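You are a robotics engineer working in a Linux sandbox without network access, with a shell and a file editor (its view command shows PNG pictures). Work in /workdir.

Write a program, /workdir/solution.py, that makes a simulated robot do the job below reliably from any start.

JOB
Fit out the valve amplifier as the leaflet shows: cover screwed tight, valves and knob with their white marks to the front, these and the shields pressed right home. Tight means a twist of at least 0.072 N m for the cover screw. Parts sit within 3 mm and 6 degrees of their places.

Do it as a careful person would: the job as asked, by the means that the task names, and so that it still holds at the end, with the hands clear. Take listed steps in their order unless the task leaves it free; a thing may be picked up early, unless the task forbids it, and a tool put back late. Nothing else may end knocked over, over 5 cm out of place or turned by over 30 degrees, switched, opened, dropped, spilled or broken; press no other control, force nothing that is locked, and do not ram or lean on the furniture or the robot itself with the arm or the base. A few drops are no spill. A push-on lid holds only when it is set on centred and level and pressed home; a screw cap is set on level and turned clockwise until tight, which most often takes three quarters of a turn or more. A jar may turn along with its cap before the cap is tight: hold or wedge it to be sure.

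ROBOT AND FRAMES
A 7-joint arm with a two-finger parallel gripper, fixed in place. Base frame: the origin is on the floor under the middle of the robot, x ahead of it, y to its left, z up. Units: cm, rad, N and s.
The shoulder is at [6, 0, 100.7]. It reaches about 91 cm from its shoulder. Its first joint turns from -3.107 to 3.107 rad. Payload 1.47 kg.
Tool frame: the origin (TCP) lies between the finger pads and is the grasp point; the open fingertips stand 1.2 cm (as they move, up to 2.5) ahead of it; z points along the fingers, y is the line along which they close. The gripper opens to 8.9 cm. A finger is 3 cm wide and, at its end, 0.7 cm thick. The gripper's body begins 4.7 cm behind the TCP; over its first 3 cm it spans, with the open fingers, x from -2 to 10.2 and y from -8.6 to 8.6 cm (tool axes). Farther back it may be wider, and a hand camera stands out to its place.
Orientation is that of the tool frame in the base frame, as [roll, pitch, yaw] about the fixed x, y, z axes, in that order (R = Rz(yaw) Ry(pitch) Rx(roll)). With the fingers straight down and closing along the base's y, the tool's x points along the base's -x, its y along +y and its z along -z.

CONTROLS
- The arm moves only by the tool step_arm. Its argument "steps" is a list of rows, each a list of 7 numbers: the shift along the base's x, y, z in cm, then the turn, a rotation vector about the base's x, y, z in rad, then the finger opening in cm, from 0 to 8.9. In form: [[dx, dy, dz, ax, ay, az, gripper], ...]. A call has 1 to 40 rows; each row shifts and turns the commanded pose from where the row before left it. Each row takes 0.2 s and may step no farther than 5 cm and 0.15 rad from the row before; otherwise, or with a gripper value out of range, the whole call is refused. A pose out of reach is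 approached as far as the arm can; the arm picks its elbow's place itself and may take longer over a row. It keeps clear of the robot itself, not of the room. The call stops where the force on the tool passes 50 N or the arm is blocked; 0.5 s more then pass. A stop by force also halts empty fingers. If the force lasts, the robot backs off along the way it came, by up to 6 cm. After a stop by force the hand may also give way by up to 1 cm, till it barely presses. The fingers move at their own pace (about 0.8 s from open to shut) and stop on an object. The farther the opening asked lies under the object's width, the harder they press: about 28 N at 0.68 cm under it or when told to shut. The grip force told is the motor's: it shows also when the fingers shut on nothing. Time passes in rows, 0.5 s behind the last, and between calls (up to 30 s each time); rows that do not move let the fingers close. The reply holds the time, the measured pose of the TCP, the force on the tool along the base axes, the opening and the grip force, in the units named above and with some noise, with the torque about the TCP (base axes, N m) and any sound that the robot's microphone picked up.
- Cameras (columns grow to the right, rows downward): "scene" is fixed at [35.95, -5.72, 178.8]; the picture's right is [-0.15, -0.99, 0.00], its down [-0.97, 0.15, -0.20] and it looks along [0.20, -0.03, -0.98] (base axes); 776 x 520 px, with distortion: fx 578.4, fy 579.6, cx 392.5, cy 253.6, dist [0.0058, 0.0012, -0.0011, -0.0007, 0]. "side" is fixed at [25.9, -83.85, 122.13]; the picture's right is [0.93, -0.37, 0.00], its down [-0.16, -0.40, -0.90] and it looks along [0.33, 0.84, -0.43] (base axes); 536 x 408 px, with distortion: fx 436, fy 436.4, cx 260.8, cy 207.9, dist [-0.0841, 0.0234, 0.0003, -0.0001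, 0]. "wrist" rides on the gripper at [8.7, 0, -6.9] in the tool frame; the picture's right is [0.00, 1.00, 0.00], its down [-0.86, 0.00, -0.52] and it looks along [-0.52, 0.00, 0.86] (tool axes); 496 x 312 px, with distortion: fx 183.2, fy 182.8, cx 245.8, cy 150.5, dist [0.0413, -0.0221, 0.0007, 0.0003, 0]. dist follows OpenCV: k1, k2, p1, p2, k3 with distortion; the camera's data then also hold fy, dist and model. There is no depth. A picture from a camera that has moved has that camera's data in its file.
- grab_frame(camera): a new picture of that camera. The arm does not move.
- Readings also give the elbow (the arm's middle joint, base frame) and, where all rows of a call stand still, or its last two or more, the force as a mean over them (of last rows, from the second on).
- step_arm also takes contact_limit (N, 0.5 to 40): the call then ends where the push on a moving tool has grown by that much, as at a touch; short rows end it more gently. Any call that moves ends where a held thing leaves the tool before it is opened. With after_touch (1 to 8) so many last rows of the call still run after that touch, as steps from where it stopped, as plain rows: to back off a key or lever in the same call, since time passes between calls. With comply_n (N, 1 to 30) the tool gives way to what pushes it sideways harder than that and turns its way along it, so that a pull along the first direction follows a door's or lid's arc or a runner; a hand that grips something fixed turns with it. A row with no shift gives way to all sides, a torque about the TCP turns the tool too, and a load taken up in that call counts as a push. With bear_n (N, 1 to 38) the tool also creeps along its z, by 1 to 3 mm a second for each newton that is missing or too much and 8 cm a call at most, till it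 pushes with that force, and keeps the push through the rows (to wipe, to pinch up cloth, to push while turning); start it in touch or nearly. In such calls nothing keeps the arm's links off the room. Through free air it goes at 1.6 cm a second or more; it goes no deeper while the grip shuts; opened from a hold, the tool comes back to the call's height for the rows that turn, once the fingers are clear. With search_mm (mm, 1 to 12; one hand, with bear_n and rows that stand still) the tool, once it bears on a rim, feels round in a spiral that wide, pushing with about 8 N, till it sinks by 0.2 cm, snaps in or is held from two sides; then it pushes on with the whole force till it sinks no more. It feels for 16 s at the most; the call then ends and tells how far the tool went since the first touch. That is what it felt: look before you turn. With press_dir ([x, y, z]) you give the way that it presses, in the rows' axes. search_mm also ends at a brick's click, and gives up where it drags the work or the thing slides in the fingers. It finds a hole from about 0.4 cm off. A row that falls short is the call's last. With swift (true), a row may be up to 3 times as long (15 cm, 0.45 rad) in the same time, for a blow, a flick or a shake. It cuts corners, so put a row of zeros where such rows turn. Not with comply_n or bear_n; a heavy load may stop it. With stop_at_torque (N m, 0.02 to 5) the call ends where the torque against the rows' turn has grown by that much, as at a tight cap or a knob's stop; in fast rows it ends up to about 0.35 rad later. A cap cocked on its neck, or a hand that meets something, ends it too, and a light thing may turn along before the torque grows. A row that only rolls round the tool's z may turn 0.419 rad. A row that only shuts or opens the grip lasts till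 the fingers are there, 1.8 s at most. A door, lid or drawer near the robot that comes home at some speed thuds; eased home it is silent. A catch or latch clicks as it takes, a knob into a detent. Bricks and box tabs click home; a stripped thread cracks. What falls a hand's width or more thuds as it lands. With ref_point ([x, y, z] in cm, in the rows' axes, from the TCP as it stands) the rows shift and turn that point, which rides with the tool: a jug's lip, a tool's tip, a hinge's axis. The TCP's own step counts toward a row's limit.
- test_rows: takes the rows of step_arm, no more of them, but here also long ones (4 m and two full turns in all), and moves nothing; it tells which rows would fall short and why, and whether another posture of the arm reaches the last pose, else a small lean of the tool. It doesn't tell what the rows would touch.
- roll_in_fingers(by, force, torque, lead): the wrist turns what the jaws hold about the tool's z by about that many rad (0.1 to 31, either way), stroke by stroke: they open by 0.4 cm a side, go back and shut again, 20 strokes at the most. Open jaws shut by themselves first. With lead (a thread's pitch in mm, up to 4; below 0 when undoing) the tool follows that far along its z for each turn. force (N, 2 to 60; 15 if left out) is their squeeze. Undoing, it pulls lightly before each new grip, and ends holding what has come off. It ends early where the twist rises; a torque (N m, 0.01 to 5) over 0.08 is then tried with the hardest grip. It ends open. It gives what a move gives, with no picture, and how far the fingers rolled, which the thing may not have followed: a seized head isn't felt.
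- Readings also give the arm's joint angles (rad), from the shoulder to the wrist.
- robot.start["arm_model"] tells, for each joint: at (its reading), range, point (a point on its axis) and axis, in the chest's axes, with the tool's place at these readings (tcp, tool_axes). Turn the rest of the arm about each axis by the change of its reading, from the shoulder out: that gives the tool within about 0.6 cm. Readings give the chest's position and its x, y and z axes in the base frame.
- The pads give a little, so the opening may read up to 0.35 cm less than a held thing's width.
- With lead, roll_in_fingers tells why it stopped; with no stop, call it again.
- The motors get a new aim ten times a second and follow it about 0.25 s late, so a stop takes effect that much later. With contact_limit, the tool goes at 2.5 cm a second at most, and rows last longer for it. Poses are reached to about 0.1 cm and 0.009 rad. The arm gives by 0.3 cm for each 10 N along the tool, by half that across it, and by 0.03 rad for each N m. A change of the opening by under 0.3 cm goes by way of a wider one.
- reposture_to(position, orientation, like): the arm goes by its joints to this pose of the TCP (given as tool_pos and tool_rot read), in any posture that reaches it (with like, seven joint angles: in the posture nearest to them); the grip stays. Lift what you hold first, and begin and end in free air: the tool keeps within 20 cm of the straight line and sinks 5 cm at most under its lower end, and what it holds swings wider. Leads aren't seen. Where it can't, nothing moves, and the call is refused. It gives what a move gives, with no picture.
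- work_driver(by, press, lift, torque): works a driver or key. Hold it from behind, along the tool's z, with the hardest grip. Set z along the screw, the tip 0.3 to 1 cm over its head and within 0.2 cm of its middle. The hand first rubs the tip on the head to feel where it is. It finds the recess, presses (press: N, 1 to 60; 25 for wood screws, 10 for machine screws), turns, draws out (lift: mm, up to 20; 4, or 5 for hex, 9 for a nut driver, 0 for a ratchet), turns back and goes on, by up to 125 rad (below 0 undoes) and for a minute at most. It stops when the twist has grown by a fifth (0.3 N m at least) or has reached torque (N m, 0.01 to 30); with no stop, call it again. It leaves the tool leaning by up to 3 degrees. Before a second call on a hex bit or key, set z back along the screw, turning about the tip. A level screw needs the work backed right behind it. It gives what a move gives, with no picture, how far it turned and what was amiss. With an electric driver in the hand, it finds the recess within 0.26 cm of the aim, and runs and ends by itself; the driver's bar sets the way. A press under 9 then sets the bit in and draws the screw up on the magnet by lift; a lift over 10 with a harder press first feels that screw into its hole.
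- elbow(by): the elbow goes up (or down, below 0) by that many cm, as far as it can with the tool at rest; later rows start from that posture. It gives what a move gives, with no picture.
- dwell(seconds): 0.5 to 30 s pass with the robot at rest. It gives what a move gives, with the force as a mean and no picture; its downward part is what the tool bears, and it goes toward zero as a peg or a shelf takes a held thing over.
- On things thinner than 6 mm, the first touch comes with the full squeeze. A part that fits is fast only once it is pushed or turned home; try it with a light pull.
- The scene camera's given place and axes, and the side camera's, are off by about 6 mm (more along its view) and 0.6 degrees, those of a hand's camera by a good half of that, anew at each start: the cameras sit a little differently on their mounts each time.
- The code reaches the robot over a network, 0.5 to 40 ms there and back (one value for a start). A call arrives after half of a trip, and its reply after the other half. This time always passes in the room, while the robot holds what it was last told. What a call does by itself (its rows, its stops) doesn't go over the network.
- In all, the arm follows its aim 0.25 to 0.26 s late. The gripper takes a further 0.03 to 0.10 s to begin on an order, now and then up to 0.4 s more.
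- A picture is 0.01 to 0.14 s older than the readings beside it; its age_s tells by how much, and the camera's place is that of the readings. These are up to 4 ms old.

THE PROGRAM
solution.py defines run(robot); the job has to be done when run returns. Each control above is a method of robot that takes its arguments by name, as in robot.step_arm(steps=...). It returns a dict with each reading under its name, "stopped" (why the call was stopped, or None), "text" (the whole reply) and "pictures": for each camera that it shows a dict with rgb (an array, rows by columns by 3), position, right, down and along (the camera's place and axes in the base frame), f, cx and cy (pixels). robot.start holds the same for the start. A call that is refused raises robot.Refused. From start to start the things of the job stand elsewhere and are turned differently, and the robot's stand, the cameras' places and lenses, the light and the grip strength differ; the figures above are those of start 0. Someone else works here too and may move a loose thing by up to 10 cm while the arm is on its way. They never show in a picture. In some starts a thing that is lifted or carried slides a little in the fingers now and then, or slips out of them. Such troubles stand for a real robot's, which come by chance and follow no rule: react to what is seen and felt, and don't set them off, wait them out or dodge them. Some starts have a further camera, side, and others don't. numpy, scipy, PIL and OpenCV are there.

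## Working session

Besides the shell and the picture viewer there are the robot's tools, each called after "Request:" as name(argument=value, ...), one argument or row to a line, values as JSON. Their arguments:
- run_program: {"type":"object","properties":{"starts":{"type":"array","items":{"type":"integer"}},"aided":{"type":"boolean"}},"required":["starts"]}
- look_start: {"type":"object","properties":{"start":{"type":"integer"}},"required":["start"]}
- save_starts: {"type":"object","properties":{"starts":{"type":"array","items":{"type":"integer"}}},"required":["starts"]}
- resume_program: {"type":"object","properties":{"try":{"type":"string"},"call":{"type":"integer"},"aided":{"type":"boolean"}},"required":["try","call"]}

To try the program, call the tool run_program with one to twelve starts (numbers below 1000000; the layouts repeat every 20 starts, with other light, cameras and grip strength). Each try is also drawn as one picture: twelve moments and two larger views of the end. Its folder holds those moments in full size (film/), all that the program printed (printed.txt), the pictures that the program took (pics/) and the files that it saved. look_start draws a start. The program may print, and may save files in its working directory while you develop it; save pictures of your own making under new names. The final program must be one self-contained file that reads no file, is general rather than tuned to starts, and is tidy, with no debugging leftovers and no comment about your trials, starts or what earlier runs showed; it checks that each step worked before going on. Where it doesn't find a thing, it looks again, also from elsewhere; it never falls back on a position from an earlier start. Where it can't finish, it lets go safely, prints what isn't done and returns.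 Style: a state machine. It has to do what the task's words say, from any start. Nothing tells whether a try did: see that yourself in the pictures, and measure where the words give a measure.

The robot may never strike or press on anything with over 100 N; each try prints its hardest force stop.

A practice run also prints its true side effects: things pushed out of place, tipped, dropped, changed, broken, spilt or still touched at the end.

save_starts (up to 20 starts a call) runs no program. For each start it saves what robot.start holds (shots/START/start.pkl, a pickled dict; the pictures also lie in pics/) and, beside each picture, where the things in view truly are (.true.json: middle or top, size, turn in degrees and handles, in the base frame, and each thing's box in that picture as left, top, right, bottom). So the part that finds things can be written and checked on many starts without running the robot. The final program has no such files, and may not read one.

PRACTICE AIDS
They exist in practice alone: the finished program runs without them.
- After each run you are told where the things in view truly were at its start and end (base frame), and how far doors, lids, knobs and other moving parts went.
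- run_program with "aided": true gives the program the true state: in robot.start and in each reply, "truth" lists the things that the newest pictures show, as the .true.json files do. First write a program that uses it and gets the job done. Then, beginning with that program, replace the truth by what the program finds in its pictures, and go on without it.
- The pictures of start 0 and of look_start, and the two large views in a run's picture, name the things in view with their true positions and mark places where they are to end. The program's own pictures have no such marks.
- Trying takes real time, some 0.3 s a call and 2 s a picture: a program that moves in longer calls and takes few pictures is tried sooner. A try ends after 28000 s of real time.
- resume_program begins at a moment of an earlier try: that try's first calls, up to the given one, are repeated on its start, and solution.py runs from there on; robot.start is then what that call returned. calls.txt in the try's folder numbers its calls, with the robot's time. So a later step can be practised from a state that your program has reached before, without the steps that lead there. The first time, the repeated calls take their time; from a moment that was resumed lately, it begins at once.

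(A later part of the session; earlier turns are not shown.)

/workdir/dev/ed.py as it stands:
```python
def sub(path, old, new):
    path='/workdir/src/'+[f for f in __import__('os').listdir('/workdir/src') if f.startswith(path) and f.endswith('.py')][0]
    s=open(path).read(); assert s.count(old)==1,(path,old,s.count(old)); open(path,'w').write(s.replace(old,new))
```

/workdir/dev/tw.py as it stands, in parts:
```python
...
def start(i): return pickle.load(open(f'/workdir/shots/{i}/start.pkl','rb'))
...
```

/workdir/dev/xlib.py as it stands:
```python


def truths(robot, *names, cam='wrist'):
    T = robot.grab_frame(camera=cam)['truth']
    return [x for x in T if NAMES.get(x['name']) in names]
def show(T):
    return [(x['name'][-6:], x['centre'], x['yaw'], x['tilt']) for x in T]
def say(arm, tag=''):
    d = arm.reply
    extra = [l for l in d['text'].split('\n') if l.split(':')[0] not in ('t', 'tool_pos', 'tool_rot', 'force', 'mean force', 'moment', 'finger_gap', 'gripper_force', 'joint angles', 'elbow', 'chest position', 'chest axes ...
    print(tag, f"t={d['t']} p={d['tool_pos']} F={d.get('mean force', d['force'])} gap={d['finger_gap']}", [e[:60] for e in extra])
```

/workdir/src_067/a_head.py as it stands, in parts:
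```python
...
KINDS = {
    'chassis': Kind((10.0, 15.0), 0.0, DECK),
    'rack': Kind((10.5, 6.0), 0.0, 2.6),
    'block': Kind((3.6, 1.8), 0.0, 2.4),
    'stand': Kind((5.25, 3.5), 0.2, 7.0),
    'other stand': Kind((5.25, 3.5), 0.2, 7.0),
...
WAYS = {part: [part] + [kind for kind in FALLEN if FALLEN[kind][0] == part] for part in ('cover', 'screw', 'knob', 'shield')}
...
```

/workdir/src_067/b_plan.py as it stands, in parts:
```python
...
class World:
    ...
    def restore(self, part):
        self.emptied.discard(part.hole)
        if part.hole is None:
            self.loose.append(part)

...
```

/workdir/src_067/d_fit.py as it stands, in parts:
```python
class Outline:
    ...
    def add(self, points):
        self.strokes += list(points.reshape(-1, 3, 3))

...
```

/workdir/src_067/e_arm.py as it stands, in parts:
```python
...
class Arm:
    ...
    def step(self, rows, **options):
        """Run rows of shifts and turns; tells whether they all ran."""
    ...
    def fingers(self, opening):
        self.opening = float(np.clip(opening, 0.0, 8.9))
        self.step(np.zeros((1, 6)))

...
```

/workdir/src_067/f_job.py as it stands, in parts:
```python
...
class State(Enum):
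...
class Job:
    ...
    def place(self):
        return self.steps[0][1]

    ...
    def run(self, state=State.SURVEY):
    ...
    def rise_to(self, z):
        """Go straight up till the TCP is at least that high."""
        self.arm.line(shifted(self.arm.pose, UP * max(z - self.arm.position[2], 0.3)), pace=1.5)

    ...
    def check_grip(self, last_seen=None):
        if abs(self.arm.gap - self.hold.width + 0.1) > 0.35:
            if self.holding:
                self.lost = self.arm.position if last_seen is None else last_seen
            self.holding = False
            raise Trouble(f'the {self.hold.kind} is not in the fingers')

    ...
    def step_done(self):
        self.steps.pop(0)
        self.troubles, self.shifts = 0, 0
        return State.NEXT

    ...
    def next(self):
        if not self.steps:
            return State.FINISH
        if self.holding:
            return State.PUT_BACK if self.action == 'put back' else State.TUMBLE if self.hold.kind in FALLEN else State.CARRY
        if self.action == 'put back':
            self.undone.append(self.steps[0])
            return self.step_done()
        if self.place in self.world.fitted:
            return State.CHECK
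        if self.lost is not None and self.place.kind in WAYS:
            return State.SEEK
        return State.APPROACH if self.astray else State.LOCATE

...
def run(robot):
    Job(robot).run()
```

```bash
cd /workdir; python3 - <<'E'
import cv2,numpy as np
def sheet(run,ns,out):
    ims=[]
    for n in ns:
        im=cv2.imread(f'runs/{run}/pics/{n}_wrist.png'); im=cv2.resize(im,(496,312)); cv2.putText(im,str(n),(5,20),0,0.7,(0,255,255),2); ims.append(im)
    while len(ims)%3: ims.append(ims[0]*0)
    cv2.imwrite(out,np.vstack([np.hstack(ims[i:i+3]) for i in range(0,len(ims),3)]))
sheet('067_start1035',[453,455,460,467,471,473,477,480],'v/a.png')
sheet('067_start1036',[425,427,431,503,524,528,537,541,543],'v/b.png')
E
sed -n 405,440p runs/067_start1035/calls.txt | tr '\n' ';'; sed -n 385,402p runs/067_start1036/calls.txt | tr '\n' ';'; cat src/c_see.py | head -5; grep -n "def \|^class " src/c_see.py src/d_fit.py src/e_arm.py
```

```text
405 617.6 s step_arm;406 618.5 s step_arm;407 619.8 s step_arm;408 625.6 s step_arm;409 625.6 s grab_frame;410 627.8 s step_arm;411 627.9 s grab_frame;412 628.8 s step_arm;413 632.7 s step_arm;414 633.4 s step_arm;415 634.5 s step_arm;416 634.5 s grab_frame;417 636.2 s step_arm;418 637.6 s step_arm;419 638.6 s step_arm;420 640.5 s step_arm;421 641.3 s step_arm;422 642.9 s step_arm;423 642.9 s grab_frame;424 652.3 s step_arm;425 653.7 s step_arm;426 653.7 s grab_frame;427 655.8 s step_arm;428 655.8 s grab_frame;429 656.5 s step_arm;430 660.9 s step_arm;431 662.0 s step_arm;432 662.0 s grab_frame;433 663.7 s step_arm;434 671.6 s step_arm;435 671.6 s grab_frame;436 673.1 s step_arm;437 673.8 s step_arm;438 674.5 s step_arm;439 675.6 s step_arm;440 676.8 s step_arm;385 636.9 s grab_frame;386 638.9 s step_arm;387 638.9 s grab_frame;388 639.6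 s step_arm;389 642.8 s step_arm;390 643.7 s step_arm;391 643.7 s grab_frame;392 644.8 s step_arm;393 647.2 s step_arm;394 648.1 s step_arm;395 648.9 s step_arm;396 652.0 s step_arm;397 653.1 s reposture_to;398 654.1 s reposture_to;399 654.1 s grab_frame;400 660.0 s step_arm;401 660.0 s grab_frame;402 663.6 s step_arm;

# ----------------------------------------------------------------------------------------------------- vision

GREY, BLACK, STEEL = (105, 104, 102), (22, 22, 22), (175, 175, 175)
src/c_see.py:18:def features(rgb):
src/c_see.py:23:class Picture:
src/c_see.py:26:    def __init__(self, data, place, mount=np.zeros(6)):
src/c_see.py:39:    def remount(self, mount):
src/c_see.py:44:    def project(self, points, precision=np.float32):
src/c_see.py:55:    def on_level(self, pixel, z):
src/c_see.py:61:    def mask_out(self, centres, radii):
src/c_see.py:72:    def mask_thing(self, thing, margin):
src/c_see.py:79:    def edges(self):
src/c_see.py:82:    def sample(self, image, points):
src/c_see.py:86:    def shows(self, points):
src/c_see.py:90:    def plan(self, centre, half, step):
src/c_see.py:103:class Sketch:
src/c_see.py:107:    def __init__(self, half_u, half_v, step, ground):
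src/c_see.py:112:    def fill(self, points, colour):
src/c_see.py:116:    def box(self, u, v, half_u, half_v, colour, to=(0.0, 0.0)):
src/c_see.py:120:    def disc(self, u, v, radius, colour, to=(0.0, 0.0)):
src/c_see.py:125:    def template(self):
src/c_see.py:130:def circle(radius, count, z=0.0):
src/c_see.py:135:def sketch(kind, step, slant, tool=None):
src/c_see.py:185:def search(picture, kind, centre, half, count=3, colour=None):
src/c_see.py:216:def search_stand(picture, kind, centre, half):
src/c_see.py:231:def match(view, template):
src/c_see.py:243:def peak(scores, row, column):
src/c_see.py:245:    def vertex(line, at):
src/d_fit.py:3:class Outline:
src/d_fit.py:6:    def __init__(self, kind, eye):
src/d_fit.py:51:    def cover(self, shape):
src/d_fit.py:75:    def screwdriver(self, top):
src/d_fit.py:86:    def socket(self, kind):
src/d_fit.py:98:    def add(self, points):
src/d_fit.py:101:    def line(self, a, b, step):
src/d_fit.py:105:    def rim(self, radius, z, whole):
src/d_fit.py:108:    def arc(self, radius, z, span=math.pi, centre=(0.0, 0.0), back=False):
src/d_fit.py:113:    def tube(self, radius, low, high, step=0.6, foot=True):
src/d_fit.py:120:    def box(self, half_u, half_v, low, high, step):
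src/d_fit.py:134:def level_freedoms(shift, turn=0.0):
src/d_fit.py:139:def fit_outline(picture, kind, foot, axes, freedoms, hidden=None):
src/d_fit.py:143:    def placed(amount):
src/d_fit.py:174:def fit_thing(picture, thing, shift, turn=0.0, hidden=None):
src/d_fit.py:180:def find_mark(picture, kind, foot, axes):
src/d_fit.py:205:def find_line(picture, foot, axes, reach):
src/d_fit.py:222:def fit_screwdriver(picture, foot, axes):
src/d_fit.py:252:def calibrate(pictures, chassis, mount):
src/d_fit.py:256:    def landmarks(x):
src/d_fit.py:259:    def misses(x):
src/d_fit.py:283:def find_chassis(picture, centre, half):
src/d_fit.py:290:def distinct(things):
src/d_fit.py:299:def evidence(picture, kind, feet, yaw):
src/d_fit.py:312:def screw_evidence(picture, kind, feet, yaw):
src/d_fit.py:322:    def sample(image, points):
src/d_fit.py:326:    def slopes(points):
src/d_fit.py:329:    def edge(points, normals):
src/d_fit.py:348:def square(half, count):
src/d_fit.py:354:def is_hidden(points, eye, prisms):
src/d_fit.py:361:class Hunt:
src/d_fit.py:366:    def __init__(self, pictures, world):
src/d_fit.py:369:    def find(self, part, spot, reach, guesses):
src/d_fit.py:380:    def best(self, kind, feet, yaws):
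src/d_fit.py:393:    def yaw_step(kind, step):
src/d_fit.py:398:    def polish(self, thing, step):
src/d_fit.py:406:    def line_clarity(self, knob):
src/e_arm.py:9:class Arm:
src/e_arm.py:12:    def __init__(self, robot):
src/e_arm.py:17:    def note(self, reply):
src/e_arm.py:26:    def pose(self):
src/e_arm.py:31:    def load(self):
src/e_arm.py:35:    def at(self, point):
src/e_arm.py:39:    def step(self, rows, **options):
src/e_arm.py:48:    def nudge(self, shift, turn=(0.0, 0.0, 0.0)):
src/e_arm.py:52:    def give_way(self, shift, point=None):
src/e_arm.py:61:    def rows_through(self, poses):
src/e_arm.py:65:    def follow(self, poses):
src/e_arm.py:69:    def line(self, pose, pace=0.5, touch=None):
src/e_arm.py:75:    def align(self, pose, point, tolerance=0.05):
src/e_arm.py:89:    def fingers(self, opening):
src/e_arm.py:93:    def bear(self, force, rows=8, slide=(0.0, 0.0)):
src/e_arm.py:99:    def feel_round(self):
src/e_arm.py:103:    def run_screwdriver(self):
src/e_arm.py:110:    def reposture(self, joints):
src/e_arm.py:119:class Eyes:
src/e_arm.py:122:    def __init__(self, robot, arm, world):
src/e_arm.py:127:    def hand(self):
src/e_arm.py:135:    def mask(self, picture, spheres):
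src/e_arm.py:139:    def fixed(self):
src/e_arm.py:151:    def correct(self, picture):
src/e_arm.py:161:    def novelties(self, picture, part, near, count):
src/e_arm.py:180:    def fit_chassis(self, picture, guess):
src/e_arm.py:186:    def refind_chassis(self, picture):
src/e_arm.py:194:    def take_stock(self, picture, centre, half, kinds=('stand', 'other stand', 'rack', 'cover', 'shield', 'block', 'knob')):
src/e_arm.py:214:    def verify(self, picture, guess, former):
src/e_arm.py:229:    def part(self, picture, thing, shift):
src/e_arm.py:240:    def mark(picture, kind, foot, axes):
src/e_arm.py:249:    def held(self, picture, hold):
```

View /workdir/v/a.png

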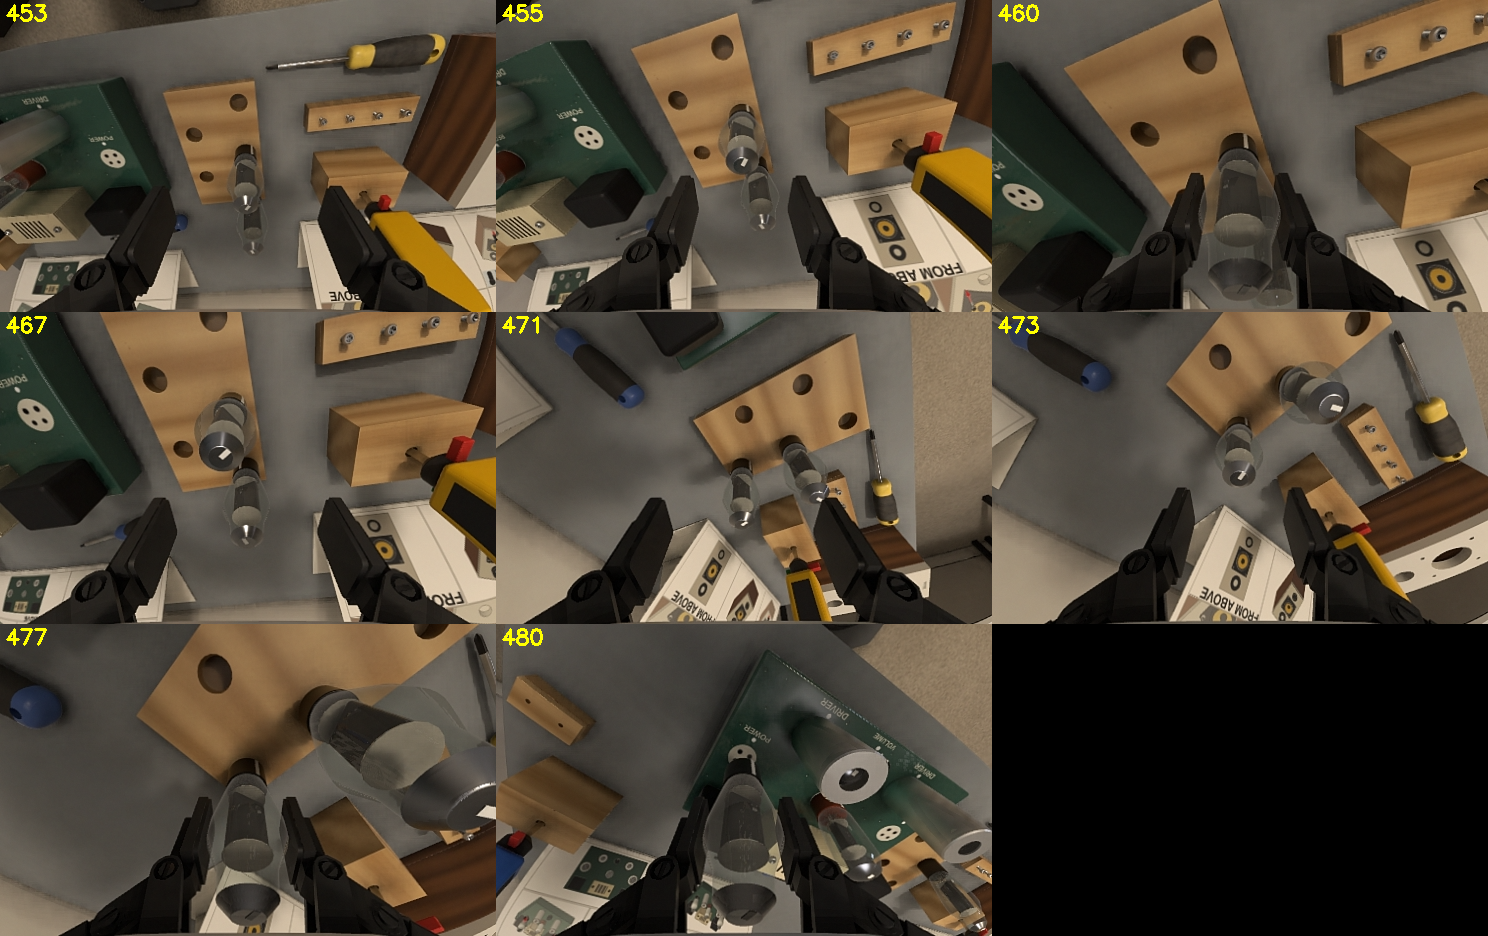

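View /workdir/v/b.png

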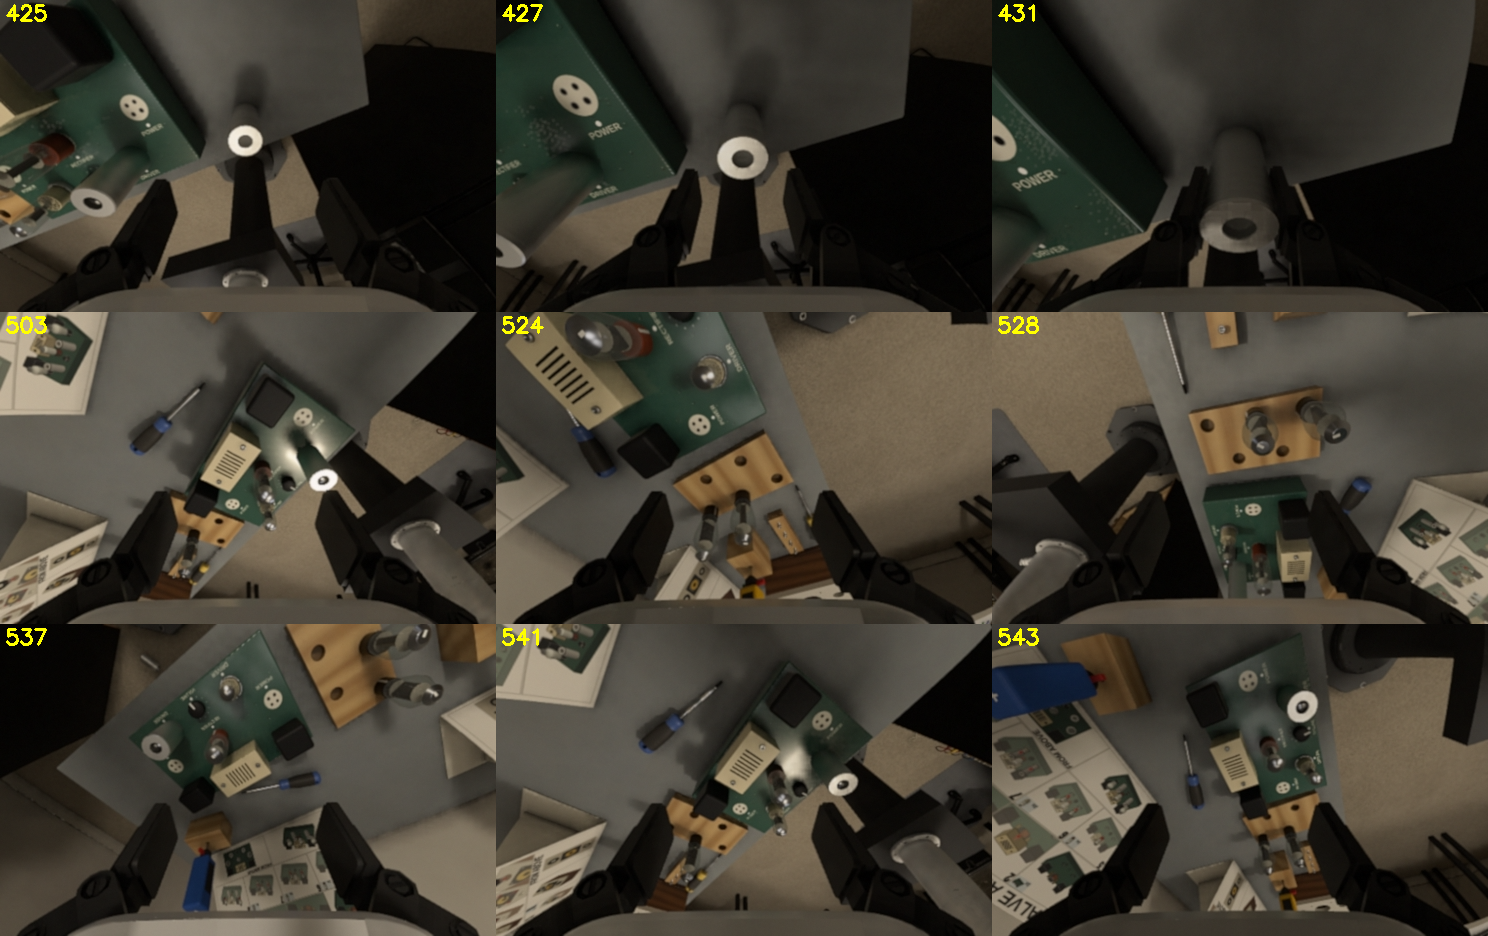

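```bash
cd /workdir; sed -n '/^class Hunt/,$p' src/d_fit.py; sed -n '/^class Eyes/,$p' src/e_arm.py
```

```text
class Hunt:
    """Looks for a lost part in pictures from several sides, in all the ways that it can lie."""
    STEPS = {'cover': 0.5, 'shield': 0.4, 'knob': 0.25, 'screw': 0.15}
    PROOF = {'cover': 15.0, 'shield': 6.0, 'knob': 7.0, 'screw': 3.2}

    def __init__(self, pictures, world):
        self.pictures, self.world, self.prisms = pictures, world, world.prisms()

    def find(self, part, spot, reach, guesses):
        """The best match among these guesses and on the ground within reach of a spot."""
        step, tiles = self.STEPS[part], math.ceil(reach / 3.5)
        matches, span = [], 2 * math.pi if part == 'screw' else math.pi
        for middle in spot + square(reach - reach / tiles, tiles):
            feet = self.world.ground(middle + square(reach / tiles - step / 2, round(2 * reach / tiles / step)))
            matches += [self.best(kind, feet, np.arange(0.0, span, self.yaw_step(kind, 1.3 * step))) for kind in WAYS[part]]
        matches = sorted(matches, key=lambda thing: -thing.score)[:8] + guesses
        matches = [self.polish(replace(thing, yaw=thing.yaw + flip), step) for thing in matches for flip in (0.0, math.pi)]
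        return max(matches, key=lambda thing: thing.score)

    def best(self, kind, feet, yaws):
        """The best of these feet and yaws. A picture has no say where known things hide the part."""
        scores, weigh = np.zeros((len(yaws), len(feet))), screw_evidence if kind in WAYS['screw'] else evidence
        for picture in self.pictures:
            if math.dist(picture.place, feet.mean(0)) > 4.0 + KINDS[kind].height:
                in_sight = ~is_hidden(feet + UP * KINDS[kind].height, picture.place, self.prisms)
                scores += np.array([weigh(picture, kind, feet, yaw) for yaw in yaws]) * in_sight / len(self.pictures)
        if weigh is screw_evidence:     # a screw stays on nothing round, and the marks on such things are much like it
            scores *= prism_gaps(feet, self.prisms[:-1][self.prisms[:-1, 3] == 0]).min(1) > 0.3
        turn, at = np.unravel_index(np.argmax(scores), scores.shape)
        return Thing(kind, feet[at], wrap(yaws[turn]), float(scores[turn, at]))

    @staticmethod
    def yaw_step(kind, step):
        """The turn that shifts a kind's corners by a step; a full one for round things."""
        shape = KINDS[kind]
        return step / math.hypot(*shape.half) if shape.half[0] else 2 * math.pi

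    def polish(self, thing, step):
        for fine in (step / 2, step / 5):
            turns = np.arange(-2, 3) * self.yaw_step(thing.kind, fine) if KINDS[thing.kind].half[0] else np.zeros(1)
            thing = self.best(thing.kind, thing.foot + square(3 * fine, 7), thing.yaw + turns)
        if thing.kind in WAYS['knob']:
            thing.score += 8.0 * self.line_clarity(thing)
        return thing

    def line_clarity(self, knob):
        """A knob's outline is the same from both ends; how clearly does its white line show on the end taken for its top?"""
        _, foot, axes = own_frame(knob.kind)
        foot, axes = knob.point(*foot), rot_z(knob.yaw) @ axes
        facing = [picture for picture in self.pictures if unit(picture.place - foot) @ axes[:, 2] > 0.35]
        marks = [find_mark(picture, 'knob', foot, axes) for picture in facing] or [(0.0, 0.25)]
        return abs(np.mean([np.clip(clarity, 0.0, 0.6) * np.exp(1j * mark) for mark, clarity in marks]))
class Eyes:
    """Takes pictures and finds the things of the job in them."""

    def __init__(self, robot, arm, world):
        self.robot, self.arm, self.world = robot, arm, world
        self.mount = np.zeros(6)
        self.first = None           # the fixed camera's picture from before the work, with its true place and axes

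    def hand(self):
        spheres = hand_spheres(self.arm.gap)
        picture = Picture(self.robot.grab_frame(camera='wrist')['pictures']['wrist'],
                          self.arm.at(CAMERA_IN_TOOL), self.mount)
        self.mask(picture, spheres[spheres[:, 2] > -6.0])
        picture.free[round(picture.centre[1] + BODY_EDGE * picture.focal[1]):] = 0
        return picture

    def mask(self, picture, spheres):
        """Leave out of a picture what these spheres of the tool frame hide."""
        picture.mask_out(self.arm.position + spheres[:, :3] @ self.arm.axes.T, spheres[:, 3] + 0.25)

    def fixed(self):
        """A picture of the fixed camera, less what the arm hides."""
        data = self.robot.grab_frame(camera='scene')['pictures']['scene']
        picture = Picture(data, data['position'])
        if self.first is not None:
            picture.place, picture.axes = self.first.place, self.first.axes
        links = [np.array(self.arm.reply['elbow']), self.arm.at([0.0, 0.0, -30.0]), self.arm.position]
        centres = np.concatenate([np.linspace(a, b, 10) for a, b in zip(links, links[1:])])
        picture.mask_out(centres, np.full(len(centres), 6.0))
        self.mask(picture, hand_spheres(self.arm.gap))
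        return picture

    def correct(self, picture):
        """Shift the fixed camera so that it shows the chassis where the hand's camera has measured it."""
        self.first, true = picture, self.world.chassis
        seen = find_chassis(picture, true.foot, 5.0)
        if seen is not None:
            freedoms = np.r_[level_freedoms(0.3, 0.02), [np.r_[3.0 * unit(true.foot - picture.place), 0, 0, 0]]]
            foot, axes, _ = fit_outline(picture, 'chassis', seen.foot, rot_z(seen.yaw), freedoms)
            turn = rot_z(true.yaw) @ axes.T
            picture.place, picture.axes = true.foot + turn @ (picture.place - foot), turn @ picture.axes

    def novelties(self, picture, part, near, count):
        """Spots near a point where the fixed camera shows edges, on a part's scale, that it did not show at first."""
        world, size = self.world, KINDS[part].width / 2
        for place in world.fitted:
            picture.mask_thing(world.at_home(place), 0.6)
        new = np.maximum(picture.edges() - 1.3 * cv2.dilate(self.first.edges(), np.ones((3, 3))) - 0.02, 0.0)
        new = np.minimum(new, 0.15) * cv2.erode(picture.free & self.first.free, np.ones((5, 5)))
        scale, (x, y) = picture.focal[0] / (picture.place[2] - world.bench), picture.project(near)
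        rows, columns = np.indices(new.shape)
        heat = cv2.GaussianBlur(new, (0, 0), size * scale) / (1 + (np.hypot(columns - x, rows - y) / scale / 15.0) ** 2)
        spots = []
        for _ in range(count):
            pixel = cv2.minMaxLoc(heat)[3]
            cv2.circle(heat, pixel, round((1.5 + 1.5 * size) * scale), 0.0, -1)
            ray = np.linspace(picture.on_level(pixel, world.bench + 14.0), picture.on_level(pixel, world.bench), 71)
            under = world.ground(ray)
            spots.append(under[np.argmax(ray[:, 2] < under[:, 2] + 1.5 * size)])
        return spots

    def fit_chassis(self, picture, guess):
        """The chassis by those of its landmarks that its parts do not hide."""
        prisms = np.array([thing.prism()
                           for thing in [guess, *(self.world.at_home(place, guess) for place in self.world.fitted)]])
        return fit_thing(picture, guess, 0.8, 0.07, lambda points: is_hidden(points, picture.place, prisms))

    def refind_chassis(self, picture):
        """The chassis near where it was, or None."""
        former = self.world.chassis
        guesses = [former] + [guess for guess in search(picture, 'chassis', former.foot, 14.0, 4)
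                              if abs(wrap(guess.yaw - former.yaw)) < 1.0]
        best = max((self.fit_chassis(picture, guess) for guess in guesses), key=lambda thing: thing.score)
        return best if best.score > CHASSIS_FIT else None

    def take_stock(self, picture, centre, half, kinds=('stand', 'other stand', 'rack', 'cover', 'shield', 'block', 'knob')):
        """Find the loose things round centre and bring the world up to date; returns what was found.

        A thing that is not where one was known must show better than one that is."""
        world, centre, fresh = self.world, np.r_[centre[:2], self.world.bench], []
        for kind in filter(world.wanted, kinds):
            found, known = [], world.of_kind(kind)
            upright = kind in TOOL_COLOURS and (kind, 0) not in world.emptied
            for guess in search_stand(picture, kind, centre, half) if upright else search(picture, kind, centre, half, 5):
                if guess.score > 0.25 and world.is_free(guess, fresh):
                    former = min(known, key=lambda other: math.dist(other.foot, guess.foot), default=None)
                    moved = math.inf if former is None else math.dist(former.foot, guess.foot)
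                    thing = self.verify(picture, guess, former)
                    if thing.score > (0.5 if moved < 3.0 else 0.56 if world.lacks(kind) else 0.62 if moved < 13.0 else 1.0):
                        found.append(thing)
            found = distinct(found)[:world.wanted(kind)]
            world.merge(kind, found, picture)
            fresh += found
        return fresh

    def verify(self, picture, guess, former):
        """Fit a match by its edges, and check it by what only the real thing has."""
        thing = fit_thing(picture, guess, 0.8, 0.1 * (KINDS[guess.kind].half[0] > 0))
        if thing.kind == 'rack':
            valves = [fit_thing(picture, valve, 0.3).score for valve in self.world.contents(thing)]
            thing.score = 0.5 * thing.score + 0.5 * np.mean([score for score in valves if score] or [thing.score])
        elif thing.kind == 'shield':
            thing.score = 0.5 * (thing.score + guess.score)
        elif thing.kind == 'knob':
            mark, clarity = find_mark(picture, 'knob', thing.foot, np.eye(3))
            thing.yaw, thing.score = mark, thing.score * (clarity > 0.25)
        elif thing.kind in HOLES and former is not None and abs(wrap(thing.yaw - former.yaw)) > math.pi / 2:
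            thing.yaw = wrap(thing.yaw + math.pi)
        return thing

    def part(self, picture, thing, shift):
        """Measure a part where it stands, and tell whether its mark shows; None if it is not there."""
        found = fit_thing(picture, thing, shift, {'cover': 0.1, 'tool': 0.3}.get(thing.kind, 0.0))
        if found.score < (0.36 if thing.kind == 'shield' else 0.5):     # a shield mirrors the bench
            return None, False
        mark = self.mark(picture, thing.kind, found.foot, np.eye(3))
        if mark is not None:
            found.yaw = mark
        return found, mark is not None or thing.kind not in MARKED

    @staticmethod
    def mark(picture, kind, foot, axes):
        """Direction of a part's white mark in these axes; None if it has none or it does not show."""
        if kind not in MARKED:
            return None
        mark, clarity = find_mark(picture, kind, foot, axes)
        if clarity < (0.055 if kind == 'driver' else 0.25):
            return None
        return mark + (find_line(picture, foot, axes @ rot_z(mark), 0.3)[0] if kind == 'knob' else 0.0)

    def held(self, picture, hold):
        """How the part sits in the fingers as the picture has it; None if it does not show."""
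        arm, kind, turn = self.arm, hold.kind, 0.0
        foot, axes, across = arm.at(hold.foot), arm.axes @ hold.axes(), arm.axes[:, 1]
        along = np.cross(across, axes[:, 2])
        if kind == 'screw' or kind in FALLEN:
            return None
        if kind == 'tool':
            foot, axes, score = fit_screwdriver(picture, foot, axes @ rot_z(-hold.spin))
            score -= 0.3
        elif kind == 'knob':
            # Only its line shows against the dark fingers; a shift of that is taken as a slide along the knob's axis.
            turn, apparent, score = find_line(picture, foot, axes, 0.9)
            sight = foot + axes[:, 2] * KINDS['knob'].height - picture.place
            foot = foot - axes[:, 2] * ((apparent - foot) @ along) * (sight @ axes[:, 2]) / (sight @ along)
            score -= 0.4
        else:
            freedoms = np.array([np.r_[0.6 * along, 0, 0, 0], np.r_[0.8 * axes[:, 2], 0, 0, 0],
                                 0.1 * np.r_[np.cross(across, foot - arm.position), across]])
            # The cover's slots also match when they are a few off; the tall parts may have slid far down.
            starts = np.outer(np.arange(-3, 4), along) if kind == 'cover' else np.outer((0.0, -1.3, -2.6), axes[:, 2])
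            fits = [fit_outline(picture, kind, foot + start, axes, freedoms) for start in starts]
            foot, axes, score = max(fits, key=lambda fit: fit[2] - 0.01 * math.dist(fit[0], foot))
            if kind in VALVES:
                centred = fit_outline(picture, kind, foot, axes, np.c_[[0.2 * across, 0.15 * along], np.zeros((2, 3))])[0]
                turn = self.mark(picture, kind, centred, axes) or 0.0
        upright = arm.axes.T @ axes[:, 2]
        seen = Hold(kind, arm.axes.T @ (foot - arm.position), math.atan2(upright[0], -upright[2]), hold.spin + turn)
        return seen if score > 0.4 else None
```

```bash
cd /workdir; python3 - <<'E'
exec(open('dev/ed.py').read())
sub('f','''        if self.action == 'put back':
            self.undone.append(self.steps[0])
''','''        if self.lost is not None and self.place.kind not in WAYS:       # it may have dropped back into its hole
            self.world.restore(self.part)
            self.lost = None
        if self.action == 'put back':
            self.undone.append(self.steps[0])
''')
sub('f','''        if self.lost is not None and self.place.kind in WAYS:
            return State.SEEK
''','''        if self.lost is not None:
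            return State.SEEK
''')
E
cat dev/tail.py; cat dev/x18.py; cat dev/mx.sh; sed -n 180,204p src/d_fit.py; sed -n 1,118p src/e_arm.py
```

```text
# ---- development wrapper
import pickle, time, traceback
np.set_printoptions(precision=2, suppress=True, linewidth=220)
NAMES = {'amplifier chassis': 'chassis', 'transformer cover': 'cover', 'cover screw': 'screw', 'volume knob': 'knob', 'rectifier valve': 'rectifier', 'driver valve': 'driver', 'power valve': 'power', 'valve shield': 'shield', 'valve rack': 'rack', 'cover screw block': 'block', 'blue screwdriver block': 'stand', 'electric cross screwdriver': 'tool'}
PLAIN = ('t', 'tool_pos', 'tool_rot', 'force', 'mean force', 'moment', 'finger_gap', 'gripper_force', 'joint angles', 'elbow', 'chest position', 'chest axes', "joints allow a turn about the tool's z of")
class Spy:
    def __init__(s, robot):
        s.r, s.start, s.Refused, s.log, s.job, s.state, s.truth, s.n = robot, robot.start, robot.Refused, [], None, '', [], 0
    def __getattr__(s, name):
        def call(**kw):
            d = getattr(s.r, name)(**kw); s.n += 1; j = s.job
            if name == 'grab_frame':
                s.truth = d.get('truth', [])
                s.log.append(dict(n=s.n, state=s.state, step=(j.action, j.place.name) if j.steps else None, nsteps=len(j.steps), cam=kw['camera'], pic=d['pictures'][kw['camera']], truth=s.truth,
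                                  reply={k: v for k, v in j.arm.reply.items() if k not in ('pictures', 'truth', 'arm_model')}, mount=j.eyes.mount.copy(), holding=j.holding, yaw=j.yaw, opening=j.arm.opening, snapped=j.arm.snapped,
                                  hold=j.hold and vars(j.hold).copy(), part=j.part and vars(j.part).copy(), chassis=j.world.chassis and vars(j.world.chassis).copy(), bias=j.bias and [vars(b).copy() for b in j.bias], visited=list(j.world.visited),
                                  loose=[vars(t).copy() for t in j.world.loose], emptied=set(j.world.emptied), fitted=[p.name for p in j.world.fitted], corr=j.eyes.first and (j.eyes.first.place, j.eyes.first.axes), lost=j.lost, troubles=j.troubles, spot=vars(s).get('spot')))
            else:
                extra = [l for l in d['text'].split('\n') if l.split(':')[0] not in PLAIN and 'so far' not in l]
                feel = not (j.hold and j.hold.kind in FALLEN) and s.state in ('feel_in', 'press_in', 'press_top', 'drive', 'put_back', 'set_down', 'turn_knob') and j.steps and ('contact_limit' in kw or 'bear_n' in kw or 'mean force' in d and len(kw['steps']) == 3)
                if feel:
                    print(f"      #{s.n} foot", np.array(d['tool_pos']) + Rotation.from_euler('xyz', d['tool_rot']).apply(j.hold.foot) - j.site, 'bear' if 'bear_n' in kw else 'line' if 'contact_limit' in kw else 'nudge', d.get('mean force', d['force']), f"Mz={d['moment'][2]} gap={d['finger_gap']}", [e[:40] for e in extra] or '')
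                elif extra or VERBOSE:
                    print(f"      #{s.n} {name} { {k: v for k, v in kw.items() if k not in ('steps', 'press_dir', 'like', 'position', 'orientation')} } t={d['t']} p={d['tool_pos']} F={d.get('mean force', d['force'])} gap={d['finger_gap']} gf={d['gripper_force']}", [e[:90] for e in extra])
            return d
        return call
    def true(s, kind, near):
        best = None
        for x in s.truth:
            if NAMES.get(x['name']) == kind:
                h = {'chassis': 11.0, 'tool': 30.6}.get(kind, KINDS[kind].height)
                t = Thing(kind, np.array([*x['centre'][:2], x['centre'][2] - h / 2]), wrap(math.radians(x['yaw'] + {'chassis': 90, 'knob': -90}.get(kind, 0))), x['tilt'])
                if best is None or math.dist(t.foot, near) < math.dist(best.foot, near): best = t
        return best
    def cmp(s, tag, t):
        g = s.true(t.kind, t.foot)
        e = wrap(t.yaw - g.yaw) if g else 0
        if t.kind in ('cover', 'block', 'stand'): e = wrap(2 * e) / 2
        if t.kind == 'tool': e = wrap(4 * e) / 4
        if t.kind in ('screw', 'shield'): e = 0
        print(f'   {tag} {t.kind} {t.foot} s={t.score:.2f}', f'err {t.foot - g.foot} yaw {math.degrees(e):.1f} tilt {g.score}' if g else 'no truth')
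FOUND = [None]
_find = Hunt.find
def _spy_find(*a, **k):
    FOUND[0] = _find(*a, **k); return FOUND[0]
Hunt.find = _spy_find
class DevJob(Job):
    pass
def traced(name):
    def state(self):
        spy = self.robot; spy.state = name; t0 = time.process_time()
        if name != 'next': print(f"#{spy.n} t={self.arm.reply['t']} {name} {self.place.name if self.steps else ''}")
        place = self.place if self.steps else None
        if name == 'inspect': spy.spot = (spy.n, *self.spots[0]); FOUND[:] = [None]
        try: out = getattr(Job, name)(self)
        finally:
            if name == 'inspect' and FOUND[0] is not None:
                f = FOUND[0]; c = f.foot + UP * KINDS[f.kind].height / 2
                x = min((x for x in spy.truth if NAMES.get(x['name']) == place.kind), key=lambda x: math.dist(x['centre'], c), default=None)
                print(f'  INSPECT spot {spy.spot[1]} {spy.spot[2]} -> {f.kind} {f.foot} yaw {math.degrees(f.yaw):.0f} s={f.score:.1f}', x and f"err {c - x['centre']} tilt {x['tilt']} yaw {x['yaw']}", f'cpu {time.process_time() - t0:.1f}')
        if name == 'seek': print('  SEEK lost', self.lost, 'spots', [p for p, _ in self.spots], 'true', [x['centre'] for x in spy.truth if NAMES.get(x['name']) == place.kind])
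        if name == 'inspect' and out is State.GRASP: print(f'   hold {self.hold.foot} lean {math.degrees(self.hold.lean):.1f} spin {math.degrees(self.hold.spin):.1f}')
        if name == 'calibrate': print('   mount', np.round(self.eyes.mount, 3).tolist()); spy.cmp('', self.world.chassis)
        if name in ('survey', 'calibrate', 'sweep'): print('   ', [(t.kind, np.round(t.foot[:2], 1).tolist(), round(t.score, 2)) for t in self.world.loose])
        if name in ('locate', 'approach'): spy.cmp('', self.part)
        if name in ('locate', 'grasp', 'carry'): print(f'   hold {self.hold.foot} lean {math.degrees(self.hold.lean):.1f} spin {math.degrees(self.hold.spin):.1f}')
        if name == 'carry':
            A = self.arm.axes @ self.hold.axes(); h = {'tool': 30.6}.get(self.hold.kind, KINDS[self.hold.kind].height) / 2
            spy.cmp('in hand', Thing(self.hold.kind, self.arm.at(self.hold.foot) + h * (A[:, 2] - UP), math.atan2(A[1, 0], A[0, 0])))
            spy.cmp('fit', self.eyes.fit_chassis(self.picture, self.world.chassis))
        if name == 'check':
            if PEEK and spy.log[-1]['state'] != 'check': self.eyes.hand()
            if spy.log[-1]['state'] == 'check': spy.cmp('RESULT', self.world.at_home(place))
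            if place.kind == 'screw': spy.cmp('RESULT', self.world.at_home(PLACES[0]))
        return out
    return state
for _s in State:
    if _s is not State.DONE: setattr(DevJob, _s.name.lower(), traced(_s.name.lower()))
VERBOSE = False; ONLY = None; RESUME = None; FIRST = 'NEXT'; PEEK = True; experiment = None
def make_job(robot):
    spy = Spy(robot)
    if not RESUME:
        spy.job = job = DevJob(spy); return spy, job
    import base64, zlib
    st, e = pickle.loads(zlib.decompress(base64.b64decode(RESUME)))
    spy.start = st; spy.job = job = DevJob(spy); spy.n = e['n']
    job.arm.note(robot.start if 'tool_pos' in robot.start else robot.dwell(seconds=0.5)); job.arm.opening = e['opening']; job.arm.snapped = e['snapped']
    w = job.world; w.chassis = Thing(**e['chassis']); w.loose = [Thing(**t) for t in e['loose']]; w.emptied = e['emptied']; w.visited = e['visited']
    w.fitted = [p for p in PLACES if p.name in e['fitted']]; job.eyes.mount = e['mount']; job.eyes.first = e['corr'] and Picture(e['first'], e['first']['position']); job.eyes.first.place, job.eyes.first.axes = e['corr']; job.lost = e['lost']; job.troubles = e['troubles']; job.calibrated = True
    job.holding = e['holding']; job.hold = e['hold'] and Hold(**e['hold']); job.part = e['part'] and Thing(**e['part']); job.yaw = e.get('yaw', 0.0)
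    job.bias = e['bias'] and [Hold(**b) for b in e['bias']]
    job.steps = job.steps[[(a, p.name) for a, p in job.steps].index(e['step']):]
    return spy, job
def run(robot):
    import sys
    out = sys.stdout; sys.stdout = open('trace.txt', 'w')
    spy, job = make_job(robot)
    job.steps = [s for s in job.steps if ONLY is None or s[1].kind in ONLY]
    try:
        if experiment: experiment(spy, job)
        else: job.run(State[FIRST]) if RESUME else job.run()
    except Exception: traceback.print_exc(file=sys.stdout)
    sys.stdout.close(); sys.stdout = out
    lines = open('trace.txt').read().splitlines()
    for l in [l for l in lines if l and l[0] not in ' #'][-(40 if experiment else 6):]: print(l[:200 if experiment else 120])
    pickle.dump(dict(log=spy.log, start={k: v for k, v in spy.start.items()}), open('log.pkl', 'wb'))
# drop each part once on purpose (often tilted) and let the job recover
def experiment(spy, job):
    arm = job.arm; rng = np.random.default_rng(int(abs(spy.start['pictures']['scene']['position'][0] * 1000)))
    done, carry, give_up = set(), job.carry, job.give_up
    def dropping():
        kind = job.place.kind
        if job.place not in done and kind in DROP:
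            done.add(job.place); spy.state = 'drop'
            job.yaw, _ = job.planner.choose_yaw(job.hold, job.place)
            sp = np.r_[hand_spheres(arm.gap), job.hold.spheres()]
            path = job.planner.route(arm.pose, arm.joints[6], job.over(job.place.clear + 2.0), sp, kind)
            k = min(int(rng.integers(2, 10 if kind == 'cover' else 20)), len(path) - 2)
            rows = arm.rows_through(path); shut = arm.opening
            if rng.random() < 0.5:
                arm.step(rows[:k]); job.rise_to(arm.position[2] + 1.0)
                arm.step([np.r_[0, 0, 0.2, arm.axes[:, 1] * 0.08 * rng.choice([-1, 1])]] * int(rng.integers(1, 4)))
                arm.fingers(2.0); at = arm.position
                job.rise_to(job.world.bench + 22); p = arm.pose; p[4] = 0; arm.line(p, pace=2)
            else:
                steps = [[*map(float, r), float(shut if i < k else KINDS[kind].width + 0.8)] for i, r in enumerate(rows[:k + 5])]
                arm.note(spy.step_arm(steps=steps)); at = path[k + 1, :3]
                arm.opening = KINDS[kind].width + 0.8; job.rise_to(job.world.bench + 20)
            arm.fingers(shut); job.check_grip(at)
        return carry()
    def skip():
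        print('SKIPPED', job.place.name)
        if job.holding: return give_up()
        job.lost = None; job.astray = False; job.rise_to(job.world.bench + 22); return job.step_done()
    job.carry, job.give_up = dropping, skip
    job.run()
#!/bin/bash
# mx.sh "opts" experiment.py
cd /workdir; (cat src/[a-z]_*.py dev/tail.py; echo "$1"; cat dev/xlib.py $2) > solution.py; python3 -m py_compile solution.py && wc -l solution.py
def find_mark(picture, kind, foot, axes):
    """Direction of the white mark in the part's own frame, and how clearly it stands out."""
    step = math.radians(1.5)
    eye = (picture.place - foot) @ axes
    angles = math.atan2(eye[1], eye[0]) + np.arange(-120, 120) * step
    if kind == 'knob':
        rings, width, span = [(r, KINDS[kind].height) for r in np.linspace(0.65, 1.2, 6)], 16, 120
    else:
        rings, width, span = [(VALVE_LOOKS[kind][0] + 0.01, z) for z in np.linspace(PIN + 0.6, PIN + 2.1, 8)], 10, 38
    own = np.array([np.stack([r * np.cos(angles), r * np.sin(angles), np.full(len(angles), z)], 1) for r, z in rings])
    points = foot + own @ axes.T
    # On a driver valve's cream base, light and shade outdo the mark; there it is told by being less warm.
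    whiteness = np.log(picture.rgb.astype(np.float32) + 12.0) @ np.float32([-(kind == 'driver'), 0.0, 1.0])
    rows = picture.sample(cv2.GaussianBlur(whiteness, (0, 0), 0.5), points)
    flanks = np.roll(rows, width, 1), np.roll(rows, -width, 1)
    ridge = np.median(np.where(picture.shows(points), rows - np.maximum(*flanks), 0.0), axis=0)
    best = 120 - span + int(np.argmax(ridge[120 - span:120 + span + 1]))
    around = np.arange(best - width, best + width + 1)
    profile = rows.mean(0).take(around, mode='wrap')
    profile -= np.linspace(profile[0], profile[-1], len(profile))
    weights = np.maximum(profile - 0.4 * profile.max(), 0) + 1e-9
    return (wrap(angles[0] + step * (weights @ around) / weights.sum()),
            float(ridge[best]) * (abs(best - 120) < span - 1 or span == 120))




# ------------------------------------------------------------------------------------------------ arm and eyes

CHASSIS_FIT = 0.62      # with most of its landmarks hidden, the chassis fits nearly this well in wrong places
BODY_EDGE = 0.69        # slope of the hand camera's line of sight past the gripper's body


class Arm:
    """The robot's controls in terms of hand poses."""

    def __init__(self, robot):
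        self.robot, self.opening = robot, min(robot.start['finger_gap'], 8.9)
        self.snapped = False        # whether the part in work has been heard to snap home
        self.note(robot.start)

    def note(self, reply):
        self.reply, self.gap, self.joints = reply, reply['finger_gap'], np.array(reply['joint angles'])
        self.position = np.array(reply['tool_pos'], float)
        self.axes = Rotation.from_euler('xyz', reply['tool_rot']).as_matrix()
        heard = reply.get('text', '').partition('heard')[2].partition('\n')[0]
        if 'snap' in heard or 'pop' in heard:
            self.snapped = heard.rfind('snap') > heard.rfind('pop')

    @property
    def pose(self):
        return np.r_[self.position, math.atan2(self.axes[0, 1], -self.axes[1, 1]),
                     math.atan2(self.axes[2, 0], -self.axes[2, 2])]

    @property
    def load(self):
        """The force that pushes the hand up."""
        return self.reply.get('mean force', self.reply['force'])[2]

    def at(self, point):
        """Where a point of the tool frame is."""
        return self.position + self.axes @ point

    def step(self, rows, **options):
        """Run rows of shifts and turns; tells whether they all ran."""
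        for first in range(0, len(rows), 40):
            steps = [[*map(float, row), float(self.opening)] for row in rows[first:first + 40]]
            self.note(self.robot.step_arm(steps=steps, **options))
            if self.reply['stopped'] or 'out of reach' in self.reply['text']:
                return False
        return True

    def nudge(self, shift, turn=(0.0, 0.0, 0.0)):
        """Shift the hand a little, and rest while the force is read."""
        self.step([np.r_[shift, turn], np.zeros(6), np.zeros(6)])

    def give_way(self, shift, point=None):
        """Nudge the hand, and let it yield to a push from the side; and to a torque about a point of the tool frame."""
        force, turn = np.array(self.reply.get('mean force', self.reply['force'])), np.zeros(3)
        if point is not None:
            lever = self.axes @ point
            turn = np.clip(0.05 * (self.reply['moment'] - np.cross(lever / 100, force)), -0.012, 0.012)
            shift = shift - np.cross(turn, lever)
        self.nudge(shift + np.clip(0.02 * force, -0.08, 0.08) * [1, 1, 0], turn)

    def rows_through(self, poses):
        turns = Rotation.from_matrix([self.axes, *tool_axes(poses[:, 3], poses[:, 4])])
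        return np.c_[np.diff(np.vstack([self.position, poses[:, :3]]), axis=0), (turns[1:] * turns[:-1].inv()).as_rotvec()]

    def follow(self, poses):
        """Go through the poses of a planned path and come to rest; tells whether it got there."""
        return self.step(np.r_[self.rows_through(poses), np.zeros((1, 6))])

    def line(self, pose, pace=0.5, touch=None):
        """Go straight to a pose, by pace for each row; tells whether it got there without a touch."""
        whole = self.rows_through(pose[None])[0]
        count = math.ceil(max(np.linalg.norm(whole[:3]) / pace, np.linalg.norm(whole[3:]) / 0.06, 1))
        return self.step([whole / count] * count, **({'contact_limit': touch} if touch else {}))

    def align(self, pose, point, tolerance=0.05):
        """Nudge the hand until a point of the tool frame lies where it would at this pose.

        The joints move in small jumps, so the tolerance is eased from try to try."""
        axes = tool_axes(*pose[3:])
        for attempt in range(12):
            miss = pose[:3] + axes @ point - self.at(point)
            turn = Rotation.from_matrix(axes @ self.axes.T).as_rotvec()
            turn *= np.linalg.norm(turn) > 0.007 + 0.001 * attempt
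            if np.linalg.norm(miss * [1, 1, 0.4]) < tolerance + 0.004 * attempt and not turn.any():
                return
            row = (0.6 if attempt else 0.9) * np.r_[miss - np.cross(turn, self.axes @ point), turn]
            self.step([row / max(np.linalg.norm(row[:3]), np.linalg.norm(row[3:]) / 0.06, 1.0)])

    def fingers(self, opening):
        self.opening = float(np.clip(opening, 0.0, 8.9))
        self.step(np.zeros((1, 6)))

    def bear(self, force, rows=8, slide=(0.0, 0.0)):
        """Press straight down with a force, sliding sideways in all but the last four rows."""
        steps = np.zeros((rows, 6))
        steps[:-4, :2] = np.divide(slide, rows - 4)
        self.step(steps, bear_n=force, press_dir=DOWN.tolist())

    def feel_round(self):
        """Bear on a rim and spiral until what is held sinks in."""
        self.step(np.zeros((4, 6)), bear_n=5.0, search_mm=5.0, press_dir=DOWN.tolist())

    def run_screwdriver(self):
        """Press on the screwdriver, which then runs, for some seconds; tells whether the twist has reached its mark.

        The hand creeps round with the bit, as the stop by torque needs a turn to measure against."""
        self.step([[0, 0, 0, 0, 0, -0.004]] * 25, bear_n=8.0, press_dir=DOWN.tolist(), stop_at_torque=SCREW_TWIST)
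        return 'torque grew' in (self.reply['stopped'] or '') or abs(self.reply['moment'][2]) > 1.5 * SCREW_TWIST

    def reposture(self, joints):
        """Take the posture nearest to these joint angles, by small stages so that the tool stays where it is."""
        pose = {'position': self.position.tolist(), 'orientation': Rotation.from_matrix(self.axes).as_euler('xyz').tolist()}
        for left in range(math.ceil(np.abs(joints - self.joints).max() / 0.4), 0, -1):
            self.note(self.robot.reposture_to(like=(self.joints + (joints - self.joints) / left).tolist(), **pose))
            if self.reply['stopped']:
                raise Trouble(f"the arm was stopped as it raised its elbow: {self.reply['stopped']}")
```

```bash
cd /workdir; cat > dev/x20.py <<'E'
# let each valve go once on purpose just over its rack hole and let the job recover
def experiment(spy, job):
    arm = job.arm; rng = np.random.default_rng(int(abs(spy.start['pictures']['scene']['position'][0] * 1000)))
    done, carry, give_up = set(), job.carry, job.give_up
    def dropping():
        if job.place not in done and 'left' not in job.place.name:
            done.add(job.place); spy.state = 'drop'; shut = arm.opening
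            arm.step([np.r_[0, 0, -0.6, 0, 0, 0.14 * s] for s in [rng.choice([-1, 1])]] + [np.r_[0, 0, -0.2, 0, 0, 0.14 * rng.uniform(-1, 1)]])
            arm.fingers(KINDS[job.place.kind].width + 1.2); at = arm.position
            job.rise_to(job.world.bench + 20)
            arm.fingers(shut); job.check_grip(at)
        return carry()
    def skip():
        print('SKIPPED', job.place.name)
        if job.holding: return give_up()
        job.lost = None; job.astray = False; job.rise_to(job.world.bench + 22); return job.step_done()
    job.carry, job.give_up = dropping, skip
    job.run()
E
dev/mx.sh "ONLY=('rectifier','driver','power'); PEEK=False" dev/x20.py
```

```text
2646 solution.py
```

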